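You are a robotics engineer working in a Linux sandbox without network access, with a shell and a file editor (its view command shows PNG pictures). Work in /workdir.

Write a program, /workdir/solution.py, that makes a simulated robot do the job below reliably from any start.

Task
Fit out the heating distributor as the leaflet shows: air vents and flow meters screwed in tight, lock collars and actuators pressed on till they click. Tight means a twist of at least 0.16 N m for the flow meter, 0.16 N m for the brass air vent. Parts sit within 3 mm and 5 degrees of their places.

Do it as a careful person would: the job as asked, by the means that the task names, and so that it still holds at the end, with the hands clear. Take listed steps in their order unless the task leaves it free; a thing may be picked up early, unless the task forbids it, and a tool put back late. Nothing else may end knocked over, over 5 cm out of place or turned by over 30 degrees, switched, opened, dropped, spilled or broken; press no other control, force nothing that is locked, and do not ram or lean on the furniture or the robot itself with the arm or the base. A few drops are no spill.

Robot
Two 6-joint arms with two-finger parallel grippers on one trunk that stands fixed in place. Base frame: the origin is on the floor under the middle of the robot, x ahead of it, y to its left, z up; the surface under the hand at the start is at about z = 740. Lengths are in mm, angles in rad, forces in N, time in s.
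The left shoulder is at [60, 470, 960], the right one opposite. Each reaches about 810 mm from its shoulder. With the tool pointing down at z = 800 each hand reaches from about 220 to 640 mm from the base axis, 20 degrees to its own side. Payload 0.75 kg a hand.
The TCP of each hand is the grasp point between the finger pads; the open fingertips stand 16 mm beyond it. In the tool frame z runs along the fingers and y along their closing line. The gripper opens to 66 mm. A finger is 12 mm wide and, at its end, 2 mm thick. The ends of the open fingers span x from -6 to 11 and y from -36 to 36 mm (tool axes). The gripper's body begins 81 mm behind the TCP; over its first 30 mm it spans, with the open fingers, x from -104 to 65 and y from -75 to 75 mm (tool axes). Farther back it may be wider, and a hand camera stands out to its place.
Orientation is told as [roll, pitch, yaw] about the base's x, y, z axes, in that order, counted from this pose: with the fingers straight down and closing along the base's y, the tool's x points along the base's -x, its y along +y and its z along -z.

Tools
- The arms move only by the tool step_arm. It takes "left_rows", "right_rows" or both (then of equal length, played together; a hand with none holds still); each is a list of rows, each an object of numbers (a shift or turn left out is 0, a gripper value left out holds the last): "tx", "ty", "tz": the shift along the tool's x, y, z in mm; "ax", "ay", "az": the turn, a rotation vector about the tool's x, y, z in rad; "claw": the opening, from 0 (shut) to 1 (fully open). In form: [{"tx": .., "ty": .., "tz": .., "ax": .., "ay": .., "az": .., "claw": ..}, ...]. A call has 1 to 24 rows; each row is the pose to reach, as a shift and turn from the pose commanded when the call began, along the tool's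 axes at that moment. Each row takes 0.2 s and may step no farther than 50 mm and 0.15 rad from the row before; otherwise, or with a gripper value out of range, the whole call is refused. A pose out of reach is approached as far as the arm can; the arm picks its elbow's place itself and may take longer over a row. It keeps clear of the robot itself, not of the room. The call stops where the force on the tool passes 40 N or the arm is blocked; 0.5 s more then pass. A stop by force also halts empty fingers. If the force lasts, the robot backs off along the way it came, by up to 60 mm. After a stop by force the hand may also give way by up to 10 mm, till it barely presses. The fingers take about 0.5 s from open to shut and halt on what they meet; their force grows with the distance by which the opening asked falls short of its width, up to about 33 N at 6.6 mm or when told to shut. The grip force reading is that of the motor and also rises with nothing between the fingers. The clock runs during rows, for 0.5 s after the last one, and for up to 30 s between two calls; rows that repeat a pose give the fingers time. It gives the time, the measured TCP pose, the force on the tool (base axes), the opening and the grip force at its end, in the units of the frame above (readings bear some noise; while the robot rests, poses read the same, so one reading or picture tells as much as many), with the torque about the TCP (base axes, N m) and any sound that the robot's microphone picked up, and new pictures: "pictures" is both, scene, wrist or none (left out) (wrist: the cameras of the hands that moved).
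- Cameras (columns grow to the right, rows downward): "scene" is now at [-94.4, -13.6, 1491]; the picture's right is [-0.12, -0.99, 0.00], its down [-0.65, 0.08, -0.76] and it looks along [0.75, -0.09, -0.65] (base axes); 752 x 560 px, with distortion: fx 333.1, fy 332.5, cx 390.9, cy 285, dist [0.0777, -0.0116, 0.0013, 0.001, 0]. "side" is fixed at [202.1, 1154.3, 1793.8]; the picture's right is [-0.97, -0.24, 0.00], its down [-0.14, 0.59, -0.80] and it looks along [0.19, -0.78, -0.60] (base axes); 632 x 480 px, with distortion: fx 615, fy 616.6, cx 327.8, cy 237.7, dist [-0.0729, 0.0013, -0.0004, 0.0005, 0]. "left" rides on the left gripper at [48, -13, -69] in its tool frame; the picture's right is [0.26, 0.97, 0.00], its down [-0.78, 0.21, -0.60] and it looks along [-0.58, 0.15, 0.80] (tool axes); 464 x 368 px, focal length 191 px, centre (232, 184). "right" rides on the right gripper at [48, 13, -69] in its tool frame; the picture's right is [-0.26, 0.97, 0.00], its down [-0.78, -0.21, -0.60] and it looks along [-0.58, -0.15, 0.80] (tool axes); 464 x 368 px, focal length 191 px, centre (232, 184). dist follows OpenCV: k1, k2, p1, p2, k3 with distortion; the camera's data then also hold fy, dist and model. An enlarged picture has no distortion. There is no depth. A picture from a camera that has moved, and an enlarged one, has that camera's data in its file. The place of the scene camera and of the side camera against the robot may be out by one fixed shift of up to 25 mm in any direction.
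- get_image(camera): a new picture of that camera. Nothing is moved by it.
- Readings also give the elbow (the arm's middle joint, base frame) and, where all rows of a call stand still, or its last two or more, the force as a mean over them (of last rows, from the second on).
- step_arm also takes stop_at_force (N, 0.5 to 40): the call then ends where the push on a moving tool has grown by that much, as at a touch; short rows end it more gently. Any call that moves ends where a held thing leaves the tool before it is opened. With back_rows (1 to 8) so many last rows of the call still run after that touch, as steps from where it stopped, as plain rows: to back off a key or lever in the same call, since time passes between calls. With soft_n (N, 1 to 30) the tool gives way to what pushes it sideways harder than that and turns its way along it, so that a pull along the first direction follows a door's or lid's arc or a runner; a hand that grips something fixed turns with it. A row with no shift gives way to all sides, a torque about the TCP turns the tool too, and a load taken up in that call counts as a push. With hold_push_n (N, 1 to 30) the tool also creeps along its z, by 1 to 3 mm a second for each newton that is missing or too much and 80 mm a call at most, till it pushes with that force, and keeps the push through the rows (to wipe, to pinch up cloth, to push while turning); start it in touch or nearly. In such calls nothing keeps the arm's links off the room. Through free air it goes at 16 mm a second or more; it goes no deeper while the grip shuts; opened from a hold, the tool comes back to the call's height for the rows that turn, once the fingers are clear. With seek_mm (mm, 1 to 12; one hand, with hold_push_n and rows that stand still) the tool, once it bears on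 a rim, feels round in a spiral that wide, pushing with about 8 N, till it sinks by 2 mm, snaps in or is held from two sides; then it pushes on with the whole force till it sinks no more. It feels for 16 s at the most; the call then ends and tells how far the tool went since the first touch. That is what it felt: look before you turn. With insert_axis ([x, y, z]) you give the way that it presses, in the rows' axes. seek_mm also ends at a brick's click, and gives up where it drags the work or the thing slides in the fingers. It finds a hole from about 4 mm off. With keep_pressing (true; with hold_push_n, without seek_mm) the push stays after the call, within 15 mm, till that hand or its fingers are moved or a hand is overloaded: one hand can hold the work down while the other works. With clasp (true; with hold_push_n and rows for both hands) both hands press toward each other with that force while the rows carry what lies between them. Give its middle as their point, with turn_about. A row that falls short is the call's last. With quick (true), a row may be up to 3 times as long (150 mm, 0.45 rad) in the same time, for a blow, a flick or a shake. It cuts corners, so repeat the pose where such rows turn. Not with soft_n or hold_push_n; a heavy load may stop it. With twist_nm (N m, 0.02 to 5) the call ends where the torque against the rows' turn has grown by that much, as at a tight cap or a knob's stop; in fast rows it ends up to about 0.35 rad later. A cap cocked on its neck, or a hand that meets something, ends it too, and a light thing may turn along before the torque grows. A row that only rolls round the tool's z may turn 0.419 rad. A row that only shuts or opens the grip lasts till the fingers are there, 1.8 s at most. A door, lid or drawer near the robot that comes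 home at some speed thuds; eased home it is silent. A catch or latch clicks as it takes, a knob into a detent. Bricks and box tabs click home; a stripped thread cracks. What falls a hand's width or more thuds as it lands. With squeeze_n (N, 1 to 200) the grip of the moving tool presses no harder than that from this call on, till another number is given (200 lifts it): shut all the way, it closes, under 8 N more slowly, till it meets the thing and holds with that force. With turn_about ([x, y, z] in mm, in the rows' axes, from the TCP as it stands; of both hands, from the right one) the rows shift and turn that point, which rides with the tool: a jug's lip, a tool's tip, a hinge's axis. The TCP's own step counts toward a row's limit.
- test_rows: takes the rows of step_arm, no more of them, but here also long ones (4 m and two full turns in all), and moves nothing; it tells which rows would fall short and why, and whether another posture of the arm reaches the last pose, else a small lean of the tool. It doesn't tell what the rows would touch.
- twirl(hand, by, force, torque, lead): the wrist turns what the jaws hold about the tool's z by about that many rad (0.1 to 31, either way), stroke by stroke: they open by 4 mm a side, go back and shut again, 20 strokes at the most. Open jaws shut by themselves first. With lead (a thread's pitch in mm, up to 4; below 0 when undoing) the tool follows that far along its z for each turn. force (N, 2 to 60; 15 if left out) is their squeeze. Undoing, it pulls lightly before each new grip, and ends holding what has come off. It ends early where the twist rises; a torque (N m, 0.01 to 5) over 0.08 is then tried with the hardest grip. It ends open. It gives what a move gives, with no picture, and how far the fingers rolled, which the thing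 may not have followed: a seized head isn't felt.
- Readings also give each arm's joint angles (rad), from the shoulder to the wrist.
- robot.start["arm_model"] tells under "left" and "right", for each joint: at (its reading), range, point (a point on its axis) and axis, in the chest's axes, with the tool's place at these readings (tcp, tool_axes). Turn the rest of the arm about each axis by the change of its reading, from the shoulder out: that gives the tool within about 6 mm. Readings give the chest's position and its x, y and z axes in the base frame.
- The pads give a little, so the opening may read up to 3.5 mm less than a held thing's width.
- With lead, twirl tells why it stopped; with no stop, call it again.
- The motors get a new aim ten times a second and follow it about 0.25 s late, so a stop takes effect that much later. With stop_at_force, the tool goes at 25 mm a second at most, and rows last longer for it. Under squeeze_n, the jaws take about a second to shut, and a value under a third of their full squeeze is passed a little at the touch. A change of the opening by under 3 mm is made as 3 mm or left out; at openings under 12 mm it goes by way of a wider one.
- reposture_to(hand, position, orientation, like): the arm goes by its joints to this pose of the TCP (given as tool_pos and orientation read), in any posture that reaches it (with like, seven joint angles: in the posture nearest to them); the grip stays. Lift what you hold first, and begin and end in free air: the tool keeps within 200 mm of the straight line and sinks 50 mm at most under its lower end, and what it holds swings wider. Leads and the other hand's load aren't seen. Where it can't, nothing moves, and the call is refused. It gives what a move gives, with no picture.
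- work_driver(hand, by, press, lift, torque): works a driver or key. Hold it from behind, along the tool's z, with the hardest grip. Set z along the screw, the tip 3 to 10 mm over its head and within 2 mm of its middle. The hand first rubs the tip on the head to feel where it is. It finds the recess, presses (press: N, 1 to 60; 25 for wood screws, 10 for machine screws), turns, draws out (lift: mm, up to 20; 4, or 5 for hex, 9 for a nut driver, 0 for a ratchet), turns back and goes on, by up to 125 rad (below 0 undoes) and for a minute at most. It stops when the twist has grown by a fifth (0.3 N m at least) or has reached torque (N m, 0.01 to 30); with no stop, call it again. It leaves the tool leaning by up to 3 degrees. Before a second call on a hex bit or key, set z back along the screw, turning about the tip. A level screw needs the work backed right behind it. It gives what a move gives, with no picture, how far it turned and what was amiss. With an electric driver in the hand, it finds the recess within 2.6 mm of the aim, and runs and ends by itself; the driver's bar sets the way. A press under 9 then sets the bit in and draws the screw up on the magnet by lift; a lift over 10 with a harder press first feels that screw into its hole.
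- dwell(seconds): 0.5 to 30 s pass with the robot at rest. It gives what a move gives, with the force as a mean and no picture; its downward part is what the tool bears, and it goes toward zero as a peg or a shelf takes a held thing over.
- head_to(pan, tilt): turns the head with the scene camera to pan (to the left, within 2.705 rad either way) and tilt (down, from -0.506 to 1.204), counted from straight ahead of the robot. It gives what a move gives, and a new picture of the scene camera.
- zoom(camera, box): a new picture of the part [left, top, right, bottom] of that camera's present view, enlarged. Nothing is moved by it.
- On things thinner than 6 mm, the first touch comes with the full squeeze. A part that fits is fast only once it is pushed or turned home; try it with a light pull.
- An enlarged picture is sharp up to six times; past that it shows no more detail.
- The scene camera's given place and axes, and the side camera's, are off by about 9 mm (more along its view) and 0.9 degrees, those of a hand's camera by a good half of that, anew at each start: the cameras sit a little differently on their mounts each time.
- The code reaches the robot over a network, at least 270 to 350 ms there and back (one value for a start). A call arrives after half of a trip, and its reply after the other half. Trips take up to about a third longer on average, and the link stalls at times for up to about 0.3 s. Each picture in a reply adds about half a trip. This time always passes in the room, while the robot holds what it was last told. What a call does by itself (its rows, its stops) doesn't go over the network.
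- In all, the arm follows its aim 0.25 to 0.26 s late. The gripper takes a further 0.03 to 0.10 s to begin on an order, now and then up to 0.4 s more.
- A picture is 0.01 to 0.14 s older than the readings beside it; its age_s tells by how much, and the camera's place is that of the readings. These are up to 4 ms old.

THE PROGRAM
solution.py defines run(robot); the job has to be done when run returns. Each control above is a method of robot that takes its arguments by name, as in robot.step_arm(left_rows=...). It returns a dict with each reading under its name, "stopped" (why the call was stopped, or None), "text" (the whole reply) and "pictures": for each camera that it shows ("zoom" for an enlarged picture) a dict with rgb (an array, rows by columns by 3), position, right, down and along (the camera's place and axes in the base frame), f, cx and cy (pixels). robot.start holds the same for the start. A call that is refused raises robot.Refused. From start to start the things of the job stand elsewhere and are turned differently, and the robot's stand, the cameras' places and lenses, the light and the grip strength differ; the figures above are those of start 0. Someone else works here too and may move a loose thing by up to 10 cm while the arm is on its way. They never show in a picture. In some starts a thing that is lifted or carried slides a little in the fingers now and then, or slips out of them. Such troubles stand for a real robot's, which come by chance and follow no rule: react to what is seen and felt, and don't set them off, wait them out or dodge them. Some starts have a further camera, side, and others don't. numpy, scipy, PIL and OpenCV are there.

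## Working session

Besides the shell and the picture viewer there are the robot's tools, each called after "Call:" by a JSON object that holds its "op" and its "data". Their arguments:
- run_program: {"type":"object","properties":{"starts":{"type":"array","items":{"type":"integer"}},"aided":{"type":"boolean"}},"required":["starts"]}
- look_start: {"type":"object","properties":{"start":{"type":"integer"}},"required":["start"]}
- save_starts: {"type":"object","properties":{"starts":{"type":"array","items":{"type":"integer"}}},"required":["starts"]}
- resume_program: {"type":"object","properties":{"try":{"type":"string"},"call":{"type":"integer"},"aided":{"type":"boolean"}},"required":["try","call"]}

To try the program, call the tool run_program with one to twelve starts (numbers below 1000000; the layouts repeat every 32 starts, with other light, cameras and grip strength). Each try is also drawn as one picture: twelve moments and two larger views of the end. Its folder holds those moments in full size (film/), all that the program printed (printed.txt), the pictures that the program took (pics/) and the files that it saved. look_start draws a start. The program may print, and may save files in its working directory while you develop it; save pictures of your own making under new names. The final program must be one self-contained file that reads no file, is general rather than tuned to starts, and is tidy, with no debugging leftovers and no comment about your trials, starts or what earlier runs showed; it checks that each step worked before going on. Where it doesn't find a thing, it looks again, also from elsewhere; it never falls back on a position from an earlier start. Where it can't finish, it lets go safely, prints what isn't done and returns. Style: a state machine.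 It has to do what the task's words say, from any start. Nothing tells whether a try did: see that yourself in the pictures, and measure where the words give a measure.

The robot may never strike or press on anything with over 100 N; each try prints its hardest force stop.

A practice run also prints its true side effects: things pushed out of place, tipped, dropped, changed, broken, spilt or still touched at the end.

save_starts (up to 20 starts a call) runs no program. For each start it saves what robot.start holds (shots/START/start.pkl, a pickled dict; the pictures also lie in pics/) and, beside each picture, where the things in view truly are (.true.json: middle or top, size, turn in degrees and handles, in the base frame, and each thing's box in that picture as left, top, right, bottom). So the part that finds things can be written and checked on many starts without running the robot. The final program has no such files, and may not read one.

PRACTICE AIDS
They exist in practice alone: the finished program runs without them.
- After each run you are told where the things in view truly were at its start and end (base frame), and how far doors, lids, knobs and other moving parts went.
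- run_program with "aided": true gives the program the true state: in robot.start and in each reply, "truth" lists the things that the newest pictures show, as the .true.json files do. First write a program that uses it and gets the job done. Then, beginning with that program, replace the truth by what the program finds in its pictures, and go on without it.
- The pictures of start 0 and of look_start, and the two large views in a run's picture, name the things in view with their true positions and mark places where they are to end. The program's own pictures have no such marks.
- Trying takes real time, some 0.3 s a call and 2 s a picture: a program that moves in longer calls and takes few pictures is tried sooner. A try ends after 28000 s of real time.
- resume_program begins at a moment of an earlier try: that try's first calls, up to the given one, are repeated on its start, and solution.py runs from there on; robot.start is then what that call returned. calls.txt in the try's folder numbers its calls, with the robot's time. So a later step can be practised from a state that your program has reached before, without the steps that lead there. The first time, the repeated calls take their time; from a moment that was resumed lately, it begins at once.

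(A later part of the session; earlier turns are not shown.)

```bash
cd /workdir/dev && cat p0_base.py p1_solid.py p2_vision.py p3_kin.py
```

```text
import itertools
from dataclasses import dataclass, replace
from enum import Enum, auto

import cv2
import numpy as np
from scipy.ndimage import maximum_filter, minimum_filter1d
from scipy.spatial import ConvexHull
from scipy.spatial.transform import Rotation

# ---------------------------------------------------------------------------
# Poses: 4 x 4 matrices, or arrays of them; mm and rad
# ---------------------------------------------------------------------------

SIDEWAYS, UP = np.eye(3)[1:]


def norm(vectors):
    return np.linalg.norm(vectors, axis=-1)


def unit(vectors):
    return vectors / np.maximum(norm(vectors), 1e-9)[..., None]


def rot(vectors):
    vectors = np.array(vectors, float)
    return Rotation.from_rotvec(vectors.reshape(-1, 3)).as_matrix().reshape(*vectors.shape, 3)


def about(axis, angles):
    return rot(np.multiply.outer(angles, axis))


def rotvec(matrix):
    return Rotation.from_matrix(matrix).as_rotvec()


def frame(position=(0, 0, 0), axes=np.eye(3)):
    pose = np.zeros(np.broadcast_shapes(np.shape(position)[:-1], axes.shape[:-2]) + (4, 4))
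    pose[..., :3, :3], pose[..., :3, 3], pose[..., 3, 3] = axes, position, 1
    return pose


def inv(pose):
    return frame(-pose[:3, :3].T @ pose[:3, 3], pose[:3, :3].T)


def apply(pose, points):
    """Points carried by a pose; a list of points gives one list for each of many poses."""
    shift = pose[..., :3, 3] if pose.ndim == 2 else pose[..., None, :3, 3]
    return np.asarray(points, float) @ np.swapaxes(pose[..., :3, :3], -1, -2) + shift


def nudge(pose, step, pivot=None):
    """The pose shifted by step[:3] and turned by step[3:] about the pivot (its origin by default)."""
    pivot = pose[:3, 3] if pivot is None else pivot
    turn = rot(step[3:])
    return frame(pivot + step[:3] + turn @ (pose[:3, 3] - pivot), turn @ pose[:3, :3])


def gap(pose, goal):
    """The step that nudges pose onto goal."""
    return np.r_[goal[:3, 3] - pose[:3, 3], rotvec(goal[:3, :3] @ pose[:3, :3].T)]


def raised(pose, height):
    return frame(UP * height) @ pose


def bearing(vectors):
    return np.arctan2(vectors[..., 1], vectors[..., 0])


# ---------------------------------------------------------------------------
# Solids: every thing is modelled as a list of convex pieces
# ---------------------------------------------------------------------------

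# How a material looks: darkness, yellowness, redness.
LOOKS = {
    "unknown": (0, 0.05, 0), "steel": (0, 0, 0), "white": (-0.1, 0, 0), "glass": (0, 0.05, 0.05),
    "brass": (0, 0.65, 0.15), "wood": (0, 0.45, 0.25), "red": (0.2, 0.55, 1.1), "blue": (0.1, -0.8, -0.35),
    "grey": (0.7, 0, 0), "black": (1.0, 0, 0), "hole": (1.2, 0.4, 0.15),
}


class Solid:
    """The convex hull of some points. Its edges count with `weight` in a fit (0: it only hides things)."""

    def __init__(self, points, material, weight=1.0):
        hull = ConvexHull(points)
        self.points = hull.points[hull.vertices]
        self.material, self.look, self.weight = material, np.array(LOOKS[material], float), weight
        self.planes = np.unique(hull.equations.round(6), axis=0)
        self.centre = (self.points.min(0) + self.points.max(0)) / 2
        self.radius = norm(self.points - self.centre).max()
        face, corner = np.nonzero(hull.neighbors > np.arange(len(hull.neighbors))[:, None])
        normals = hull.equations[np.c_[face, hull.neighbors[face, corner]], :3]
        ends = hull.points[hull.simplices[face[:, None], (corner[:, None] + [1, 2]) % 3]]
        bend = (normals[:, 0] * normals[:, 1]).sum(1)
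        real = bend < 0.9999
        self.ends, self.normals, self.sharp = ends[real], normals[real], bend[real] < 0.85

    def moved(self, pose, weight=1.0):
        return Solid(apply(pose, self.points), self.material, self.weight * weight)

    def entry(self, eye, rays):
        """How far each unit ray from the eye runs before it enters the solid (inf where it misses)."""
        distance = np.full(len(rays), np.inf)
        offset = self.centre - eye
        near = np.flatnonzero(offset @ offset - (rays @ offset) ** 2 < self.radius ** 2)
        slope = rays[near] @ self.planes[:, :3].T
        cross = -(self.planes[:, :3] @ eye + self.planes[:, 3]) / np.where(slope == 0, 1e-12, slope)
        enter = np.where(slope < 0, cross, -np.inf).max(1)
        leave = np.where(slope >= 0, cross, np.inf).min(1)
        distance[near] = np.where((enter < leave) & (enter > 0), enter, np.inf)
        return distance

    def outline(self, eye):
        """The edges that can show from the eye: the contour and the sharp creases."""
        facing = (self.normals * (eye - self.ends[:, :1])).sum(2) > 0
        return self.ends[(facing[:, 0] != facing[:, 1]) | (self.sharp & facing.any(1))]


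def turned(profile, at=(0, 0, 0), sides=36, phase=0.0):
    """The points of a body of revolution about z; the profile is a list of (radius, height)."""
    angles = phase + np.arange(sides) * 2 * np.pi / sides
    return np.array([(r * np.cos(a), r * np.sin(a), h) for r, h in profile for a in angles]) + at


def rod(radius, low, high, at=(0, 0, 0), **options):
    return turned([(radius, low), (radius, high)], at, **options)


def box(xs, ys, zs):
    return np.array(list(itertools.product(xs, ys, zs)), float)


def along_y(points, x, z):
    """Lays points that were built along z down along y."""
    return points[:, [0, 2, 1]] + (x, 0, z)


def rounded(half_width, half_height, corner, low, high):
    """A bar along z with rounded long edges."""
    angles = np.arange(7) * np.pi / 12
    return np.array([(sx * (half_width - corner + corner * np.cos(a)), sy * (half_height - corner + corner * np.sin(a)), h)
                     for sx in (-1, 1) for sy in (-1, 1) for a in angles for h in (low, high)])



def skin(corners, spacing):
    """Points spread over the edges and faces of a convex hull."""
    hull = ConvexHull(corners)
    shares = np.array([(a, b, 40 - a - b) for a in range(41) for b in range(41 - a)]) / 40
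    shares = shares[np.argsort((shares > 0).sum(1), kind="stable")]
    points = np.einsum("sc,fcx->sfx", shares, hull.points[hull.simplices]).reshape(-1, 3)
    return points[np.unique((points / spacing).round(), axis=0, return_index=True)[1]]


# ---------------------------------------------------------------------------
# Vision: fitting the edges of a model to a picture
# ---------------------------------------------------------------------------

def sample(image, pixels):
    """The image's colours at pixel positions of any shape."""
    flat = pixels.reshape(-1, 2).astype(np.float32)
    padded = np.resize(flat, (len(flat) // 1000 + 1, 1000, 2))
    values = cv2.remap(image, padded, None, cv2.INTER_LINEAR, borderMode=cv2.BORDER_REPLICATE)
    return values.reshape(-1, 3)[:len(flat)].reshape(*pixels.shape[:-1], 3)


def look_of(rgb):
    """Darkness, yellowness and redness, as in LOOKS."""
    red, green, blue = np.moveaxis(rgb, -1, 0)
    level = (red + green + blue) / 3 + 12
    return np.stack([-np.log(level / 160), ((red + green) / 2 - blue) / level, (red - green) / level], -1)


class Picture:
    """A picture without distortion, and the camera's pose as the robot gives it."""

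    def __init__(self, data):
        self.focal = np.array([data["f"], data.get("fy", data["f"])], float)
        self.centre = np.array([data["cx"], data["cy"]], float) - 0.5
        rgb = np.asarray(data["rgb"])
        if data.get("dist") is not None:
            matrix = np.r_[np.c_[np.diag(self.focal), self.centre], [UP]]
            rgb = cv2.undistort(rgb, matrix, np.array(data["dist"], float))
        self.rgb = rgb.astype(np.float32)
        self.smooth = cv2.GaussianBlur(self.rgb, (0, 0), 0.7)
        self.size = np.array(rgb.shape[1::-1])
        axes = np.array([data["right"], data["down"], data["along"]], float).T
        self.given = frame(data["position"], Rotation.from_matrix(axes).as_matrix())
        self.blurred, self.hidden = {}, np.zeros(rgb.shape[:2], np.uint8)

    def hide(self, bodies):
        """Leaves out of account what these bodies (solids, pose in the camera's frame) cover."""
        for solids, pose in bodies:
            for points in (apply(pose, solid.points) for solid in solids):
                if points[:, 2].min() > 5:
                    cv2.fillConvexPoly(self.hidden, cv2.convexHull(self.project(points).round().astype(np.int32)), 1)
        self.hidden = cv2.dilate(self.hidden, np.ones((5, 5), np.uint8))

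    def looks(self, pixels, blur):
        if blur not in self.blurred:
            self.blurred[blur] = cv2.GaussianBlur(look_of(self.rgb), (0, 0), blur)
        return sample(self.blurred[blur], pixels)

    def project(self, points):
        return points[..., :2] / np.maximum(points[..., 2:], 1.0) * self.focal + self.centre

    def rays(self, pixels):
        flat = (pixels - self.centre) / self.focal
        return unit(np.concatenate([flat, np.ones_like(flat[..., :1])], -1))

    def shows(self, pixels, border=3):
        inside = np.clip(pixels, border, self.size - 1 - border)
        return (inside == pixels).all(-1) & (self.hidden[inside[..., 1].astype(int), inside[..., 0].astype(int)] == 0)


def enlarged(robot, camera, view, point, half_width):
    """A new, enlarged picture of the part of a camera's view that reaches so far (mm) round a point in its frame."""
    half = view.size * np.clip(half_width * view.focal[0] / point[2] / view.size[0], 1 / 12, 1 / 2)
    middle = np.clip(view.project(point), half, view.size - half)
    return Picture(robot.zoom(camera=camera, box=np.r_[middle - half, middle + half].tolist())["pictures"]["zoom"])


def cast(bodies, rays):
    """Distance to, and look of, what each ray meets first; bodies are (solids, pose in the camera's frame)."""
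    distance, look = np.full(len(rays), np.inf), np.tile(LOOKS["unknown"], (len(rays), 1))
    for solids, pose in bodies:
        eye, local = inv(pose)[:3, 3], rays @ pose[:3, :3]
        for solid in solids:
            entry = solid.entry(eye, local)
            nearer = entry < distance
            distance[nearer], look[nearer] = entry[nearer], solid.look
    return distance, look


class Edges:
    """Points on the visible edges of some solids, with the change of look expected across each."""

    def __init__(self, picture, solids, pose, others=(), spacing=5.0, whole=False):
        self.picture = picture
        eye = inv(pose)[:3, 3]
        outlines = [(solid.outline(eye), solid.weight) for solid in solids if solid.weight]
        ends = np.concatenate([outline for outline, _ in outlines])
        weight = np.concatenate([np.full(len(outline), w) for outline, w in outlines])
        seen = apply(pose, ends)
        length = np.minimum(norm(np.diff(picture.project(seen), axis=1))[:, 0], 1500) * (seen[..., 2].max(1) > 20)
        total = np.cumsum(length)
        marks = np.arange(spacing / 2, total[-1], spacing)
        edge = np.searchsorted(total, marks)
        span = ends[edge, 1] - ends[edge, 0]
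        points = ends[edge, 1] - span * ((total[edge] - marks) / length[edge])[:, None]
        seen = apply(pose, points)
        keep = (whole | picture.shows(picture.project(seen))) & (seen[:, 2] > 20)
        self.points, self.tangents, self.weight = points[keep], unit(span[keep]), weight[edge][keep]
        pixels, normals, seen = self.place(pose)
        distance, look = cast([(solids, pose), *others], picture.rays(np.r_[pixels + 0.7 * normals, pixels - 0.7 * normals]))
        distance, look = distance.reshape(2, -1), look.reshape(2, -1, 3)
        slack = 1.0 + 4.0 * norm(seen) / picture.focal[0]
        keep = (distance.min(0) > norm(seen) - 3 * slack) & (distance.max(0) > norm(seen) - slack)
        self.points, self.tangents, self.weight = self.points[keep], self.tangents[keep], self.weight[keep]
        change = (look[0] - look[1])[keep]
        self.plain = norm(change) < 0.25
        self.change = unit(change)
        self.weight = self.weight * np.where(self.plain, 0.5 * (look[0, keep, 0] < 0.5), 1.0)

    def place(self, pose):
        """Pixels, edge normals in the picture, and points in the camera's frame."""
        seen = apply(pose, self.points)
        pixels = self.picture.project(seen)
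        along = unit(self.picture.project(seen + 0.05 * self.tangents @ pose[:3, :3].T) - pixels)
        return pixels, along[:, ::-1] * (-1, 1), seen

    def agreement(self, step):
        """From 0 to 1: how well a step in look (samples by anything by 3) is the expected one."""
        signed = (step * self.change[:, None]).sum(-1)
        return np.clip(np.where(self.plain[:, None], norm(step) * 2.5, signed * 3.0), 0, 1)

    def scores(self, points, normals, blur):
        """The mean agreement for each of many placings (samples by placings by 3) of these edges."""
        pixels, across = self.picture.project(points), 1.2 * blur * normals
        step = self.picture.looks(pixels + across, blur) - self.picture.looks(pixels - across, blur)
        weight = self.weight * np.where(self.plain, 0.3, 1.0)
        return weight @ (self.agreement(step) * self.picture.shows(pixels, 0)) / max(weight.sum(), 1e-9)

    def probe(self, pose, reach):
        """Finds the picture's edges across each sample: their offsets (px) and how well each agrees."""
        self.pixels, self.normals, _ = self.place(pose)
        steps = np.arange(-reach - 2, reach + 2.1, 0.5)
        line = self.pixels[:, None] + steps[:, None] * self.normals[:, None]
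        side = self.normals[:, None, ::-1] * (-1.5, 1.5)
        colours = sum(sample(self.picture.smooth, line + k * side) for k in (-1, 0, 1)) / 3
        slope = norm(colours[:, 2:] - colours[:, :-2])
        before, here, after = slope[:, 2:-4], slope[:, 3:-3], slope[:, 4:-2]
        peak = (here > before) & (here >= after) & (here > 3)
        self.offsets = steps[4:-4] + peak * 0.25 * (after - before) / np.maximum(2 * here - before - after, 1e-6)
        looks = look_of(colours)
        sharpness = here / (here + 0.25 * slope.max(1, keepdims=True) + 3)
        self.quality = peak * sharpness * self.agreement(looks[:, 8:] - looks[:, :-8])

    def residuals(self, pose, spread):
        """For each sample: the offset to its likeliest edge (px), and how much that edge is believed."""
        moved = ((self.picture.project(apply(pose, self.points)) - self.pixels) * self.normals).sum(1)
        offsets = self.offsets - moved[:, None]
        belief = self.quality * np.exp(-0.5 * (offsets / spread) ** 2)
        best = np.arange(len(belief)), belief.argmax(1)
        return offsets[best], belief[best]

    def jacobian(self, pose, pivot):
        """The samples' motion across their edges (px) for a nudge of the pose about the pivot."""
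        seen = apply(pose, self.points)
        pull = self.normals * self.picture.focal / seen[:, 2:]
        pull = np.c_[pull, -(pull * seen[:, :2]).sum(1) / seen[:, 2]]
        return np.c_[pull, np.cross(seen - pivot, pull)]


@dataclass
class Fit:
    pose: np.ndarray          # of the model, in the camera's frame
    score: float              # share of the model's edges that the pictures bear out
    count: int                # edge samples in view
    information: np.ndarray   # what the pictures tell about a nudge about the pivot


def fit(pictures, solids, pose, pivot, prior, others=(), reach=8.0, start=None):
    """Fits a model to pictures taken from one place.

    The pose, and the pivot about which the covariance `prior` of its nudge holds, are in the camera's frame.
    `reach` is how far (px of the first picture) its edges may lie from where the start puts them.
    """
    stiffness = np.linalg.inv(prior)
    held, current = apply(inv(pose), pivot), pose if start is None else start
    for spreads in (np.geomspace(reach / 2, 1.5, 7), np.geomspace(2.0, 1.0, 4), (1.0, 0.8, 0.8)):
        views = [Edges(picture, solids, current, others) for picture in pictures]
        views = [view for view in views if len(view.points) > 5]
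        if not views:
            return Fit(pose, 0.0, 0, np.zeros((6, 6)))
        zooms = [np.sqrt(view.picture.focal[0] / pictures[0].focal[0]) for view in views]
        for view, zoom in zip(views, zooms):
            view.probe(current, np.ceil(2 * spreads[0] * zoom) + 1)
        for spread in spreads:
            centre = apply(current, held)
            information, pull, support = np.zeros((6, 6)), np.zeros(6), 0.0
            for view, zoom in zip(views, zooms):
                offset, belief = view.residuals(current, spread * zoom)
                rows = view.jacobian(current, centre)
                weighted = rows.T * (view.weight * belief / (spread * zoom) ** 2)
                information, pull = information + weighted @ rows, pull + weighted @ offset
                support += view.weight @ belief
            drift = np.r_[centre - pivot, gap(pose, current)[3:]]
            current = nudge(current, np.linalg.solve(information + stiffness, pull - stiffness @ drift), centre)
    return Fit(current, support / sum(view.weight.sum() for view in views),
               sum(len(view.points) for view in views), information)


def search(pictures, solids, pose, pivot, prior, others=(), tries=1500, keep=4):
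    """Like fit, for a pose that may be far off: tries many nudges drawn from the prior first."""
    edges = Edges(pictures[0], solids, pose, others)
    edges = Edges(pictures[0], solids, pose, others, spacing=max(3.0, len(edges.points) / 50))
    if len(edges.points) < 10:
        return Fit(pose, 0.0, 0, np.zeros((6, 6)))
    random = np.random.default_rng(0)
    _, normals, seen = edges.place(pose)
    root, stiffness = np.linalg.cholesky(prior), np.linalg.inv(prior)
    steps = np.zeros((1, 6))
    for scale, blur in ((1.2, 4.0), (0.4, 3.0), (0.15, 2.0)):
        steps = np.r_[steps, np.resize(steps, (tries, 6)) + scale * random.normal(size=(tries, 6)) @ root.T]
        points = np.einsum("kij,nj->nki", Rotation.from_rotvec(steps[:, 3:]).as_matrix(), seen - pivot)
        points += pivot + steps[:, :3]
        merit = edges.scores(points, normals[:, None], blur) - 0.002 * ((steps @ stiffness) * steps).sum(1)
        order = np.argsort(-merit)[:300]
        pixels, chosen = pictures[0].project(points[:, order]), []
        for k in range(len(order)):
            if len(chosen) < 20 and all(norm(pixels[:, k] - pixels[:, j]).mean() > 1.5 * blur for j in chosen):
                chosen.append(k)
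        steps = steps[order[chosen]]
    fits = [fit(pictures, solids, pose, pivot, prior, others, start=nudge(pose, step, pivot)) for step in steps[:keep]]
    return max(fits, key=lambda found: found.score * min(1.0, found.count / max(f.count for f in fits) + 0.2))


def scan(picture, solids, poses, blur):
    """How well the picture bears out each of many poses (in the camera's frame) in which a model looks alike."""
    middle = poses[norm(poses[:, :3, 3] - poses[:, :3, 3].mean(0)).argmin()]
    edges = Edges(picture, solids, middle, spacing=3 * blur, whole=True)
    scores = []
    for some in np.array_split(poses, len(poses) // 3000 + 1):
        points = apply(some, edges.points).swapaxes(0, 1)
        ahead = apply(some, edges.points + 0.05 * edges.tangents).swapaxes(0, 1)
        along = unit(picture.project(ahead) - picture.project(points))
        scores.append(edges.scores(points, along[..., ::-1] * (-1, 1), blur))
    return np.concatenate(scores)


def spread_of(shift, turn, axes=np.eye(3)):
    """A covariance of nudges from deviations along (mm) and about (degrees) the given axes."""
    both = np.kron(np.eye(2), axes)
    return both @ np.diag(np.r_[np.ones(3) * shift, np.radians(np.ones(3) * turn)] ** 2) @ both.T


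# ---------------------------------------------------------------------------
# The arms' kinematics
# ---------------------------------------------------------------------------

SIDE = {"left": 1, "right": -1}
SHOULDER = {hand: np.array([60.0, 470.0 * side, 960.0]) for hand, side in SIDE.items()}
UPPER_ARM, FOREARM, TOOL_LENGTH = 305.85, 300.0, 199.7
DOWN = np.diag([-1.0, 1.0, -1.0])


def aim(heading, tilt):
    """Tool axes with the fingers leaning `tilt` from straight down toward `heading`, closing level."""
    return about(UP, heading) @ about(-SIDEWAYS, tilt) @ DOWN


def forward(hand, joints):
    """The tool's pose, and a point on and the direction of each joint's axis.

    The joints are: turn of the base, dip of the upper arm, bend of the elbow, forearm roll, wrist bend, tool roll.
    """
    pose, points, axes = frame(SHOULDER[hand]), [], []
    for k, (axis, link) in enumerate(zip((2, 1, 1, 0, 1, 0), (0, UPPER_ARM, FOREARM, 0, 0, TOOL_LENGTH))):
        points.append(pose[..., :3, 3])
        axes.append(pose[..., :3, axis])
        pose = pose @ frame(axes=about(np.eye(3)[axis], joints[..., k])) @ frame((link, 0, 0))
    return pose @ frame(axes=about(SIDEWAYS, np.pi / 2)), points, axes


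def jacobian(hand, joints):
    """The tool's nudge for a unit turn of each joint, as columns."""
    pose, points, axes = forward(hand, joints)
    return np.c_[np.cross(axes, pose[:3, 3] - points), axes].T


def inverse(hand, pose, least_bend=0.0):
    """The joints (elbow up, wrist bent down) for a pose; the arm is stretched toward one out of reach."""
    wrist = pose[..., :3, 3] - TOOL_LENGTH * pose[..., :3, 2] - SHOULDER[hand]
    bend = np.arccos(np.clip((norm(wrist) ** 2 - UPPER_ARM ** 2 - FOREARM ** 2) / (2 * UPPER_ARM * FOREARM), -1, 1))
    bend = np.maximum(bend, least_bend)
    dip = (-np.arctan2(wrist[..., 2], norm(wrist[..., :2]))
           - np.arctan2(FOREARM * np.sin(bend), UPPER_ARM + FOREARM * np.cos(bend)))
    rest = about(SIDEWAYS, -dip - bend) @ about(UP, -bearing(wrist)) @ pose[..., :3, :3] @ about(SIDEWAYS, -np.pi / 2)
    return np.stack([bearing(wrist), dip, bend, np.arctan2(rest[..., 1, 0], -rest[..., 2, 0]),
                     np.arccos(np.clip(rest[..., 0, 0], -1, 1)), np.arctan2(rest[..., 0, 1], rest[..., 0, 2])], -1)
```

```bash
cd /workdir/dev && cat p4_model.py p5_world.py p6_survey.py p8_plan.py
```

```text
# ---------------------------------------------------------------------------
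# Models: the distributor, the parts, their block, the leaflet and the gripper
# ---------------------------------------------------------------------------

TABLE = 740.0
PORT_TOP, VALVE_TOP = 80.7, 83.0


def distributor_solids():
    """The bare distributor. Its origin is on the table; x points to the blue bar and y to the caps."""
    solids, middle = [], 52.2
    for x, colour in ((-50, "red"), (50, "blue")):
        solids += [Solid(along_y(rounded(16.3, 15.5, 4, -143, 102), x, middle), "brass"),
                   Solid(along_y(turned([(16.85, 121), (16.85, 134.7), (15.5, 137.9), (12.4, 139.2)]), x, middle), colour),
                   Solid(along_y(rod(21, 104.7, 121, sides=6), x, middle), "brass"),
                   Solid(along_y(rod(15, -153.7, -145, sides=6), x, middle), "brass"),
                   Solid(rod(13.45, 67.7, PORT_TOP, (x, -121.7, 0)), "brass"),
                   Solid(rod(8.9, PORT_TOP, PORT_TOP + 0.05, (x, -121.7, 0)), "hole")]
        for y in (87.9, -90.9):
            solids += [Solid(along_y(rounded(16.8, 16, 4.5, y - 5.5, y + 5.5), x, middle), "steel"),
                       Solid(box((x - 14.2, x + 14.2), (y - 11.6, y + 11.6), (2, 35.7)), "steel", 0.3)]
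        for y in (55, 0, -55):
            solids.append(Solid(rod(12.2, 12.9, 24.9, (x, y, 0)), "brass"))
            if colour == "red":
                solids += [Solid(rod(13.1, 67.7, PORT_TOP, (x, y, 0)), "brass"),
                           Solid(rod(10.6, PORT_TOP, PORT_TOP + 0.05, (x, y, 0)), "hole")]
            else:
                solids.append(Solid(turned([(15.05, 67.7), (15.05, VALVE_TOP - 2), (13.05, VALVE_TOP)], (x, y, 0)), "steel"))
    return solids + [Solid(box((-97.2, 97.2), (y - 11.5, y + 11.5), (0, 2)), "steel") for y in (87.9, -90.9)]


@dataclass(eq=False)
class Kind:
    """A kind of part. Its origin is the middle of its foot."""
    name: str
    solids: list
    height: float
    cap: float            # its radius at the very top
    width: float          # where it is gripped
    grip: float           # height of the fingertips on it
    home: float           # height of its foot over the table once it is fitted
    rest: float           # how far above its home it rests before it is fastened
    mouth: float          # how far above its home it first meets its seat
    straddle: float = 0   # the opening with which the fingertips press it on; 0 if it is screwed in

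    def __post_init__(self):
        self.bulk = [solid.points for solid in self.solids] + [rod(self.cap, 0, self.height)]
        self.skin = skin(np.concatenate(self.bulk), 8)
        self.hole = [Solid(rod(self.solids[0].points[:, 0].max() + 1, 11, 11.05), "hole")]


VENT = Kind("air vent", [Solid(rod(7.95, 0, 10), "brass"), Solid(rod(11, 10, 18, sides=12), "brass", 0),
                         Solid(turned([(13, 18), (15.8, 21.15), (15.8, 52.7)]), "brass"),
                         Solid(turned([(16.5, 52.7), (16.5, 58.9), (5, 62.5)]), "brass")],
            height=72, cap=12, width=33, grip=37, home=71, rest=5, mouth=10)
METER = Kind("flow meter", [Solid(rod(10, 0, 10.6), "brass"), Solid(rod(12.9, 10.6, 27.5), "black"),
                            Solid(turned([(6.9, 27.5), (6.9, 69), (3.5, 74)]), "glass", 0.5)],
             height=74, cap=7, width=26, grip=16, home=70.5, rest=7, mouth=10.5)
COLLAR = Kind("lock collar", [Solid(turned([(17.1, 0), (17.5, 22.6), (15.9, 26)]), "red"), Solid(rod(7.4, 26, 26.05), "hole")],
              height=26, cap=16, width=35, grip=11, home=77, rest=5, mouth=68, straddle=22)
ACTUATOR = Kind("actuator", [Solid(rod(19.4, 0, 11), "grey"), Solid(turned([(21.5, 11), (21.5, 47.9), (19.55, 52.1)]), "white"),
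                             Solid(rod(10.75, 52.1, 55), "blue")],
                height=55, cap=11, width=43, grip=30, home=70, rest=1.5, mouth=13, straddle=13)

# The seats on the distributor, in the leaflet's order.
SEATS = ([(VENT, (x, -121.7)) for x in (50, -50)] + [(METER, (-50, y)) for y in (-55, 0, 55)]
         + [(COLLAR, (-50, y)) for y in (-55, 0, 55)] + [(ACTUATOR, (50, y)) for y in (55, 0, -55)])

DISTRIBUTOR = distributor_solids()
BLOCK = [Solid(box((-62, 62), (-90, 90), (0, 22)), "wood")]
BLOCK_HOLES = [(VENT, (34, y, 11)) for y in (-35, 35)] + [(METER, (-34, y, 11)) for y in (-60, 0, 60)]
LEAFLET = [Solid(np.r_[box((-96.5, -92), (-210, 210), (0,)), box((48, 52), (-210, 210), (265,))], "white"),
           Solid(box((-92, 90), (-210, 210), (0, 2)), "white", 0.5),
           *(Solid([(x, y + side, z) for x, z in ((-92, 2), (76, 2), (27, 220)) for side in (-1.5, 1.5)], "white", 0.5)
             for y in (-127, 127))]
LEAFLET_BULK = [box((x, 96), (-212, 212), (0, (x + 118) * 1.82)) for x in np.linspace(-100, 29, 7)]

CHEST = [Solid(box((-20, 158), (-620, 620), (890, 912)), "black")]
TIP = np.array([6.0, 0.0, 14.0])   # the point between the fingertips, in the tool's frame, that goes on a part's axis


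def finger_pieces(opening, side, tip_end=16):
    tip, middle, knee, root = (box(xs, side * (opening / 2 + np.array(ys)), (z,)) for xs, ys, z in (
        ((-2, 8), (0.2, 1.85), tip_end), ((-19.6, 18.2), (5, 23.3), -34), ((-29, 31), (6.8, 28), -56), ((-21, 22), (7.3, 28), -80)))
    return np.r_[tip, middle], np.r_[middle, knee, root]


def finger_solids(opening):
    """Both fingers, in the tool's frame."""
    return [Solid(piece, "black", weight) for side in (-1, 1) for piece, weight in zip(finger_pieces(opening, side), (1, 0))]


FINGER_SKIN = np.concatenate([skin(piece, 6) for piece in finger_pieces(0, 1, tip_end=9)])
PALM_SKIN = np.r_[skin(box((-21, 21), (-75, 75), (-108, -78)), 9), skin(box((-35, 35), (-50, 50), (-108, -82)), 9),
                  skin(box((-104, -35), (-22, 22), (-150, -85)), 12)]
CAMERA_SKIN = np.r_[skin(box((44, 65), (4, 25), (-88, -68)), 6), skin(box((35, 60), (4, 25), (-108, -88)), 9)]
LINK_RADIUS = 36.0


# ---------------------------------------------------------------------------
# The world: what stands where, and how much room there is around it
# ---------------------------------------------------------------------------

class Setback(Exception):
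    """A step did not work out."""


@dataclass(eq=False)
class Part:
    kind: Kind
    pose: np.ndarray
    sunk: bool = False   # its threaded stub is out of sight in a hole

    @property
    def solids(self):
        return self.kind.solids[self.sunk:]

    @property
    def foot(self):
        return self.pose[:3, 3]


@dataclass(eq=False)
class Place:
    """A seat on the distributor, or a place where a part only waits."""
    kind: Kind
    rest: np.ndarray           # where the part's foot comes to rest
    mouth: float               # how far above that it first meets something
    home: np.ndarray = None    # where its foot is once it is fastened
    part: Part = None
    done: bool = False
    setbacks: int = 0


class Obstacles:
    """Convex things as upright prisms, each a rectangle with rounded corners that reaches down to the table."""

    def __init__(self, hulls):
        self.prisms = []
        for points in hulls:
            plan, top = points[:, :2].astype(np.float32), points[:, 2].max()
            middle, radius = cv2.minEnclosingCircle(plan)
            centre, size, angle = cv2.minAreaRect(plan)
            if np.pi * radius ** 2 < np.prod(size):
                self.prisms.append((np.array(middle), np.eye(2), np.zeros(2), radius, top))
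            else:
                self.prisms.append((np.array(centre), about(UP, np.radians(angle))[:2, :2], np.array(size) / 2, 0.0, top))

    def clearance(self, points, radii, enough):
        """The least distance, up to `enough`, for each of many sets of balls."""
        low = points[..., 2] - radii
        least = np.minimum(low.min(1) - TABLE, enough)
        owner, ball = np.nonzero(low < max(prism[-1] for prism in self.prisms) + enough)
        order = np.argsort(low[owner, ball])
        owner, ball = owner[order], ball[order]
        low, points, radii = low[owner, ball], points[owner, ball], radii[ball]
        for centre, axes, half, radius, top in self.prisms:
            count, span = np.searchsorted(low, top + enough), norm(half) + radius + enough
            near = np.flatnonzero(abs(points[:count, 1] - centre[1]) < span + radii[:count])
            beyond = abs((points[near, :2] - centre) @ axes) - half
            aside = norm(np.maximum(beyond, 0)) + np.minimum(beyond.max(1), 0) - radius
            above = points[near, 2] - top
            distance = np.hypot(np.maximum(aside, 0), np.maximum(above, 0)) + np.minimum(np.maximum(aside, above), 0)
            np.minimum.at(least, owner[near], distance - radii[near])
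        return least


class World:
    def __init__(self, distributor):
        self.distributor, self.leaflet, self.block = distributor, None, None
        self.loose, self.seats = [], []
        for kind, (x, y) in SEATS:
            home = apply(distributor, (x, y, kind.home))
            self.seats.append(Place(kind, home + UP * kind.rest, kind.mouth - kind.rest, home))

    def mounted(self):
        return [seat.part for seat in self.seats if seat.part]

    def missing(self, kind):
        """How many parts of a kind are not accounted for."""
        return sum(seat.kind is kind for seat in self.seats) - sum(part.kind is kind for part in self.loose + self.mounted())

    def bodies(self, camera, parts=None):
        """The furniture and these parts (all, by default) as solids with their poses in the camera's frame."""
        things = [(DISTRIBUTOR, self.distributor), (LEAFLET, self.leaflet), (BLOCK, self.block)]
        things += [(part.solids, part.pose) for part in (self.loose + self.mounted() if parts is None else parts)]
        return [(solids, inv(camera) @ pose) for solids, pose in things if pose is not None]

    def obstacles(self, site=None, without=None):
        """What the arms keep clear of, but for one part and what stands on the upright line through a site."""
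        hulls = [apply(pose, solid.points) for solids, pose in self.bodies(np.eye(4), []) if solids is not LEAFLET for solid in solids]
        for part in self.loose + self.mounted():
            if part is not without:
                hulls += [apply(part.pose, points) for points in part.kind.bulk]
        if site is not None:
            hulls = [points for points in hulls if norm(points.mean(0)[:2] - site[:2]) > 5]
        return Obstacles(hulls + [apply(self.leaflet, points) for points in LEAFLET_BULK if self.leaflet is not None])


# ---------------------------------------------------------------------------
# Finding things on the table
# ---------------------------------------------------------------------------

def grid(xs, ys, step, height=TABLE):
    return np.stack(np.meshgrid(np.arange(*xs, step), np.arange(*ys, step), [height], indexing="ij"), -1)[:, :, 0]


def level(pose):
    return frame((*pose[:2, 3], TABLE), about(UP, bearing(pose[:3, 0])))


def locate(picture, camera, solids, spots, turns, doubt, keep):
    """The best fit of a thing that stands on one of the spots, turned by one of the angles (degrees)."""
    spots = spots.reshape(-1, 3)
    spots = spots[picture.shows(picture.project(apply(inv(camera), spots)))]
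    peaks = []
    for turn in np.radians(turns):
        poses = inv(camera) @ frame(spots, about(UP, turn))
        scores = scan(picture, solids, poses, 3.0)
        other = np.where(norm(spots - spots[scores.argmax()]) > 20, scores, 0)
        peaks += [(scores.max(), poses[scores.argmax()]), (other.max(), poses[other.argmax()])]
    prior = spread_of(*doubt, camera[:3, :3].T)
    return max((search([picture], solids, pose, pose[:3, 3], prior, tries=500, keep=2)
                for _, pose in sorted(peaks, key=lambda peak: -peak[0])[:keep]), key=lambda found: found.score)


def spot_parts(picture, camera, kind, step):
    """The parts of a kind that stand on the table in a picture, each with how well it is borne out."""
    spots = grid((230, 900), (-660, 660), step)
    seen = apply(inv(camera), spots + UP * kind.height)
    shown = picture.shows(picture.project(seen)) & (seen[..., 2] > 50) & (norm(seen) < 2.5 * picture.focal[0])
    if not shown.any():
        return []
    scores = np.zeros(shown.shape)
    poses = frame(spots[shown], about(UP, bearing(spots[shown] - camera[:3, 3])))
    scores[shown] = scan(picture, kind.solids, inv(camera) @ poses, 2.0)
    peaks = (scores == maximum_filter(scores, 9)) & (scores > 0.25)
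    finds = []
    for spot in spots[peaks][np.argsort(-scores[peaks])[:6]]:
        pose = inv(camera) @ frame(spot)
        found = fit([picture], kind.solids, pose, pose[:3, 3], spread_of((4, 4, 1), 0.3, camera[:3, :3].T), reach=5)
        if found.score > 0.38 and found.count > 25:
            finds.append((found.score, Part(kind, frame((*(camera @ found.pose)[:2, 3], TABLE)))))
    return finds


def admit(world, finds):
    """Adds the likeliest finds to the loose parts, as far as parts are missing."""
    for _, part in sorted(finds, key=lambda find: -find[0]):
        if world.missing(part.kind) > 0 and all(norm(part.foot - other.foot) > 25 for other in world.loose):
            world.loose.append(part)


class Head:
    """The scene camera. The distributor, standing level on the table, tells where it truly is."""

    def __init__(self, robot):
        self.robot, self.view, self.camera = robot, None, None

    def zoom(self, point, half_width):
        return enlarged(self.robot, "scene", self.view, apply(inv(self.camera), point), half_width)

    def find_distributor(self, pan):
        self.view = Picture(self.robot.head_to(pan=pan, tilt=0.85)["pictures"]["scene"])
        self.camera, doubt = self.view.given, ((10, 10, 20), (1, 1, 4))
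        wide = self.zoom(about(UP, pan) @ (560, 0, 850), 560)
        found = locate(wide, self.camera, DISTRIBUTOR, grid((380, 740), (-260, 260), 10), range(0, 360, 10), doubt, 3)
        close = self.zoom(apply(self.camera @ found.pose, UP * 50), 210)
        found = fit([close], DISTRIBUTOR, found.pose, found.pose[:3, 3], spread_of(*doubt, self.camera[:3, :3].T))
        if found.score < 0.3:
            return None
        world = World(level(self.camera @ found.pose))
        self.camera = world.distributor @ inv(found.pose)
        return world

    def cleared(self, world, point, half_width):
        """An enlarged picture without the robot's chest and the fixed things."""
        picture = self.zoom(point, half_width)
        fixed = [body for body in world.bodies(self.camera, world.mounted()) if body[0] is not BLOCK]
        picture.hide(fixed + [(CHEST, inv(picture.given))])
        return picture

    def find_leaflet(self, world):
        """It stands on the far side of the blue bar and faces the distributor."""
        world.leaflet = None
        picture = self.cleared(world, apply(world.distributor, (100, 0, 110)), 560)
        turns = np.degrees(bearing(world.distributor[:3, 0])) + np.arange(-40, 41, 4)
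        spots = apply(world.distributor, grid((180, 360), (-250, 250), 7, 0))
        found = locate(picture, self.camera, LEAFLET, spots, turns, ((6, 6, 1.5), (0.2, 0.2, 3)), 8)
        if found.score > 0.26:
            world.leaflet = level(self.camera @ found.pose)

    def find_block(self, world, pictures):
        doubt, fits = ((6, 6, 1.5), (0.2, 0.2, 3)), []
        if world.block is not None:
            pose, prior = inv(self.camera) @ world.block, spread_of(*doubt, self.camera[:3, :3].T)
            fits = [fit([picture], BLOCK, pose, pose[:3, 3], prior) for picture in pictures]
        if not any(found.score > 0.35 and found.count > 80 for found in fits):
            spots = grid((280, 820), (-580, 580), 8)
            fits = [locate(picture, self.camera, BLOCK, spots, range(0, 180, 8), doubt, 3) for picture in pictures]
        found = max(fits, key=lambda found: found.score * (found.count > 80))
        world.block = level(self.camera @ found.pose) if found.score > 0.3 else None

    def in_block(self, world, pictures):
        """The parts that stand in the block's holes. The block is turned the way that fits better."""
        def evidence(solids, pose, others):
            pose, prior = inv(self.camera) @ pose, spread_of((1.5, 1.5, 1), 0.3, self.camera[:3, :3].T)
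            fits = [fit([picture], solids, pose, pose[:3, 3], prior, others, reach=4) for picture in pictures]
            return max(fits, key=lambda found: found.count).score

        readings = []
        for block in (world.block, world.block @ frame(axes=about(UP, np.pi))):
            parts = [Part(kind, frame(apply(block, foot)), sunk=True) for kind, foot in BLOCK_HOLES]
            wood = [(BLOCK, inv(self.camera) @ block)]
            scores = np.array([(evidence(part.solids, part.pose, wood), evidence(part.kind.hole, part.pose, wood)) for part in parts])
            finds = [(filled, part) for part, (filled, empty) in zip(parts, scores) if filled > max(0.15, 0.6 * empty)]
            readings.append((scores.max(1).sum(), block, finds))
        _, world.block, finds = max(readings, key=lambda reading: reading[0])
        return finds

    def find_parts(self, world):
        """Finds the loose parts anew. One that this camera cannot see is taken to be where it was."""
        pictures = [self.cleared(world, (550, side * 275, 770), 340) for side in (1, -1)]
        world.loose = [part for part in world.loose if not any(
            picture.shows(picture.project(apply(inv(self.camera), part.foot + UP * part.kind.height / 2))) for picture in pictures)]
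        self.find_block(world, pictures)
        if world.block is not None:
            admit(world, self.in_block(world, pictures))
        for kind in (COLLAR, ACTUATOR):
            if world.missing(kind):
                admit(world, [find for picture in pictures for find in spot_parts(picture, self.camera, kind, 3)])


# ---------------------------------------------------------------------------
# Planning: which arm, with its fingers leaning how far, and from which side
# ---------------------------------------------------------------------------

TILTS = np.arange(0.2, 1.25, 0.1)
HEADINGS = np.radians(np.arange(-180, 180, 5))
LEAST_ROOM, AMPLE_ROOM = 2.5, 9.0
PICK_SPARE, REGRIP_SPARE = 20.0, 12.0   # how much wider than the part the fingers open
SLIDE = 26.0                            # how far a collar may slide down its glass by itself
HOVER = 20.0


@dataclass
class Stance:
    """How a hand stands to a part."""
    arm: Arm
    hold: np.ndarray   # the tool's pose in the part's frame
    heading: float     # the turn of that frame about the part's axis
    sweep: float       # how far the hand can turn about the axis either way
    merit: float

    def tool(self, site, turn=0.0):
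        return site @ frame(axes=about(UP, self.heading + turn)) @ self.hold


def holds_at(height):
    """Tool poses, one for each tilt, with the fingertips on a part's axis."""
    return frame(UP * height, aim(0, TILTS)) @ frame(-TIP)


def ease(joints):
    """From 0 down: how far the arm keeps from being stretched, from a straight wrist and from its limits."""
    _, _, elbow, roll, wrist, twist = np.moveaxis(joints, -1, 0)
    possible = (elbow > 0.3) & (wrist > 0.25) & (wrist < 2.0) & (abs(roll) < 2.0) & (abs(twist) < 2.4)
    return np.where(possible, 8 * np.minimum(elbow - 0.5, 0) + 6 * np.minimum(wrist - 0.5, 0) - 0.3 * abs(twist), -np.inf)


def stances(arm, obstacles, site, holds, rise, opening, sweeping=False):
    """For each hold, the best stance to a part at a site, from where the hand can also rise so far."""
    poses = site @ frame(axes=about(UP, HEADINGS)) @ holds[:, None]
    joints = arm.joints_for(poses)
    merit = np.minimum(ease(joints), ease(arm.joints_for(raised(poses, rise))))
    possible = np.isfinite(merit)
    if possible.any():
        room = obstacles.clearance(*arm.balls(joints[possible], opening), AMPLE_ROOM)
        merit[possible] += np.where(room > LEAST_ROOM, room, -np.inf)
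    merit -= 2 * abs(np.arccos(np.clip(-poses[..., 2, 2], -1, 1)) - 0.5)
    spans = (2, 3, 4, 5, 7, 10) if sweeping else (0,)
    merit = np.stack([minimum_filter1d(merit, 2 * span + 1, axis=1, mode="wrap") + (2 * np.log2(span / 10) if span else 0)
                      for span in spans], 1)
    best = [np.unravel_index(table.argmax(), table.shape) for table in merit]
    return [Stance(arm, hold, HEADINGS[heading], np.radians(5 * spans[span]), table.max())
            for hold, table, (span, heading) in zip(holds, merit, best)]


def best_of(options):
    best = max(options, key=lambda option: option.merit, default=None)
    return best if best and np.isfinite(best.merit) else None


def pick_stances(world, arm, part):
    obstacles = world.obstacles(part.foot, without=part)
    return stances(arm, obstacles, part.pose, holds_at(part.kind.grip), 25, part.kind.width + PICK_SPARE)


def put_stances(world, arm, place, holds, without=None):
    kind, final = place.kind, place.home is not None
    lift = SLIDE if final and kind is COLLAR else 0
    return stances(arm, world.obstacles(place.rest, without), frame(place.rest + UP * lift), holds, place.mouth + 8 - lift,
                   kind.width + REGRIP_SPARE, sweeping=final and not kind.straddle)


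def fastening_stance(world, arms, seat):
    kind, obstacles = seat.kind, world.obstacles(seat.home)
    if kind.straddle:
        task = frame(seat.home), holds_at(kind.height + 2.7), 15, kind.straddle
    else:
        task = frame(seat.home), holds_at(kind.grip + 1.5), 15, kind.width + REGRIP_SPARE, True
    return best_of(stance for arm in arms for stance in stances(arm, obstacles, *task))


@dataclass
class Move:
    part: Part
    stance: Stance   # at the pick
    place: Place
    merit: float


def jointly(first, second):
    """The merit of two steps, which is mostly that of the worse one."""
    return 0.85 * min(first, second) + 0.15 * max(first, second)


def moves(world, arms, parts, place):
    """The ways of taking one of the parts to a place in one go."""
    for arm in arms:
        puts = put_stances(world, arm, place, holds_at(place.kind.grip), without=parts[0])
        for part in parts if best_of(puts) else ():
            for pick, put in zip(pick_stances(world, arm, part), puts):
                yield Move(part, pick, place, jointly(pick.merit, put.merit))


def waiting_places(world, kind):
    """Where a part can wait for the other hand: in or on an empty seat of the distributor, or on the table."""
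    if kind is VENT:
        return [Place(kind, seat.home + UP * 0.5, 10) for seat in world.seats if seat.kind is METER and not seat.part]
    if kind is METER:
        return []
    spots = grid((300, 450), (-100, 101), 50).reshape(-1, 3)
    room = world.obstacles().clearance(spots[:, None] + UP * 100, np.zeros(1), 100)
    room = np.minimum(room, world.obstacles().clearance(spots[:, None] + UP * 20, np.zeros(1), 100) + 80)
    return [Place(kind, spots[k], 0) for k in np.argsort(-room)[:4]]


def next_move(world, arms, seat):
    """The move that brings a part to the seat or, where no one hand can, to where the other hand can take it on."""
    parts = [part for part in world.loose if part.kind is seat.kind]
    direct = best_of(moves(world, arms, parts, seat)) if parts else None
    if not parts or direct and direct.merit > 4:
        return direct
    options = [direct] if direct else []
    for place in waiting_places(world, seat.kind):
        onward = best_of(moves(world, arms, [Part(seat.kind, frame(place.rest))], seat))
        first = onward and best_of(moves(world, arms, parts, place))
        if first:
            options.append(replace(first, merit=jointly(first.merit, onward.merit) - 2.5))
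    return best_of(options)
```

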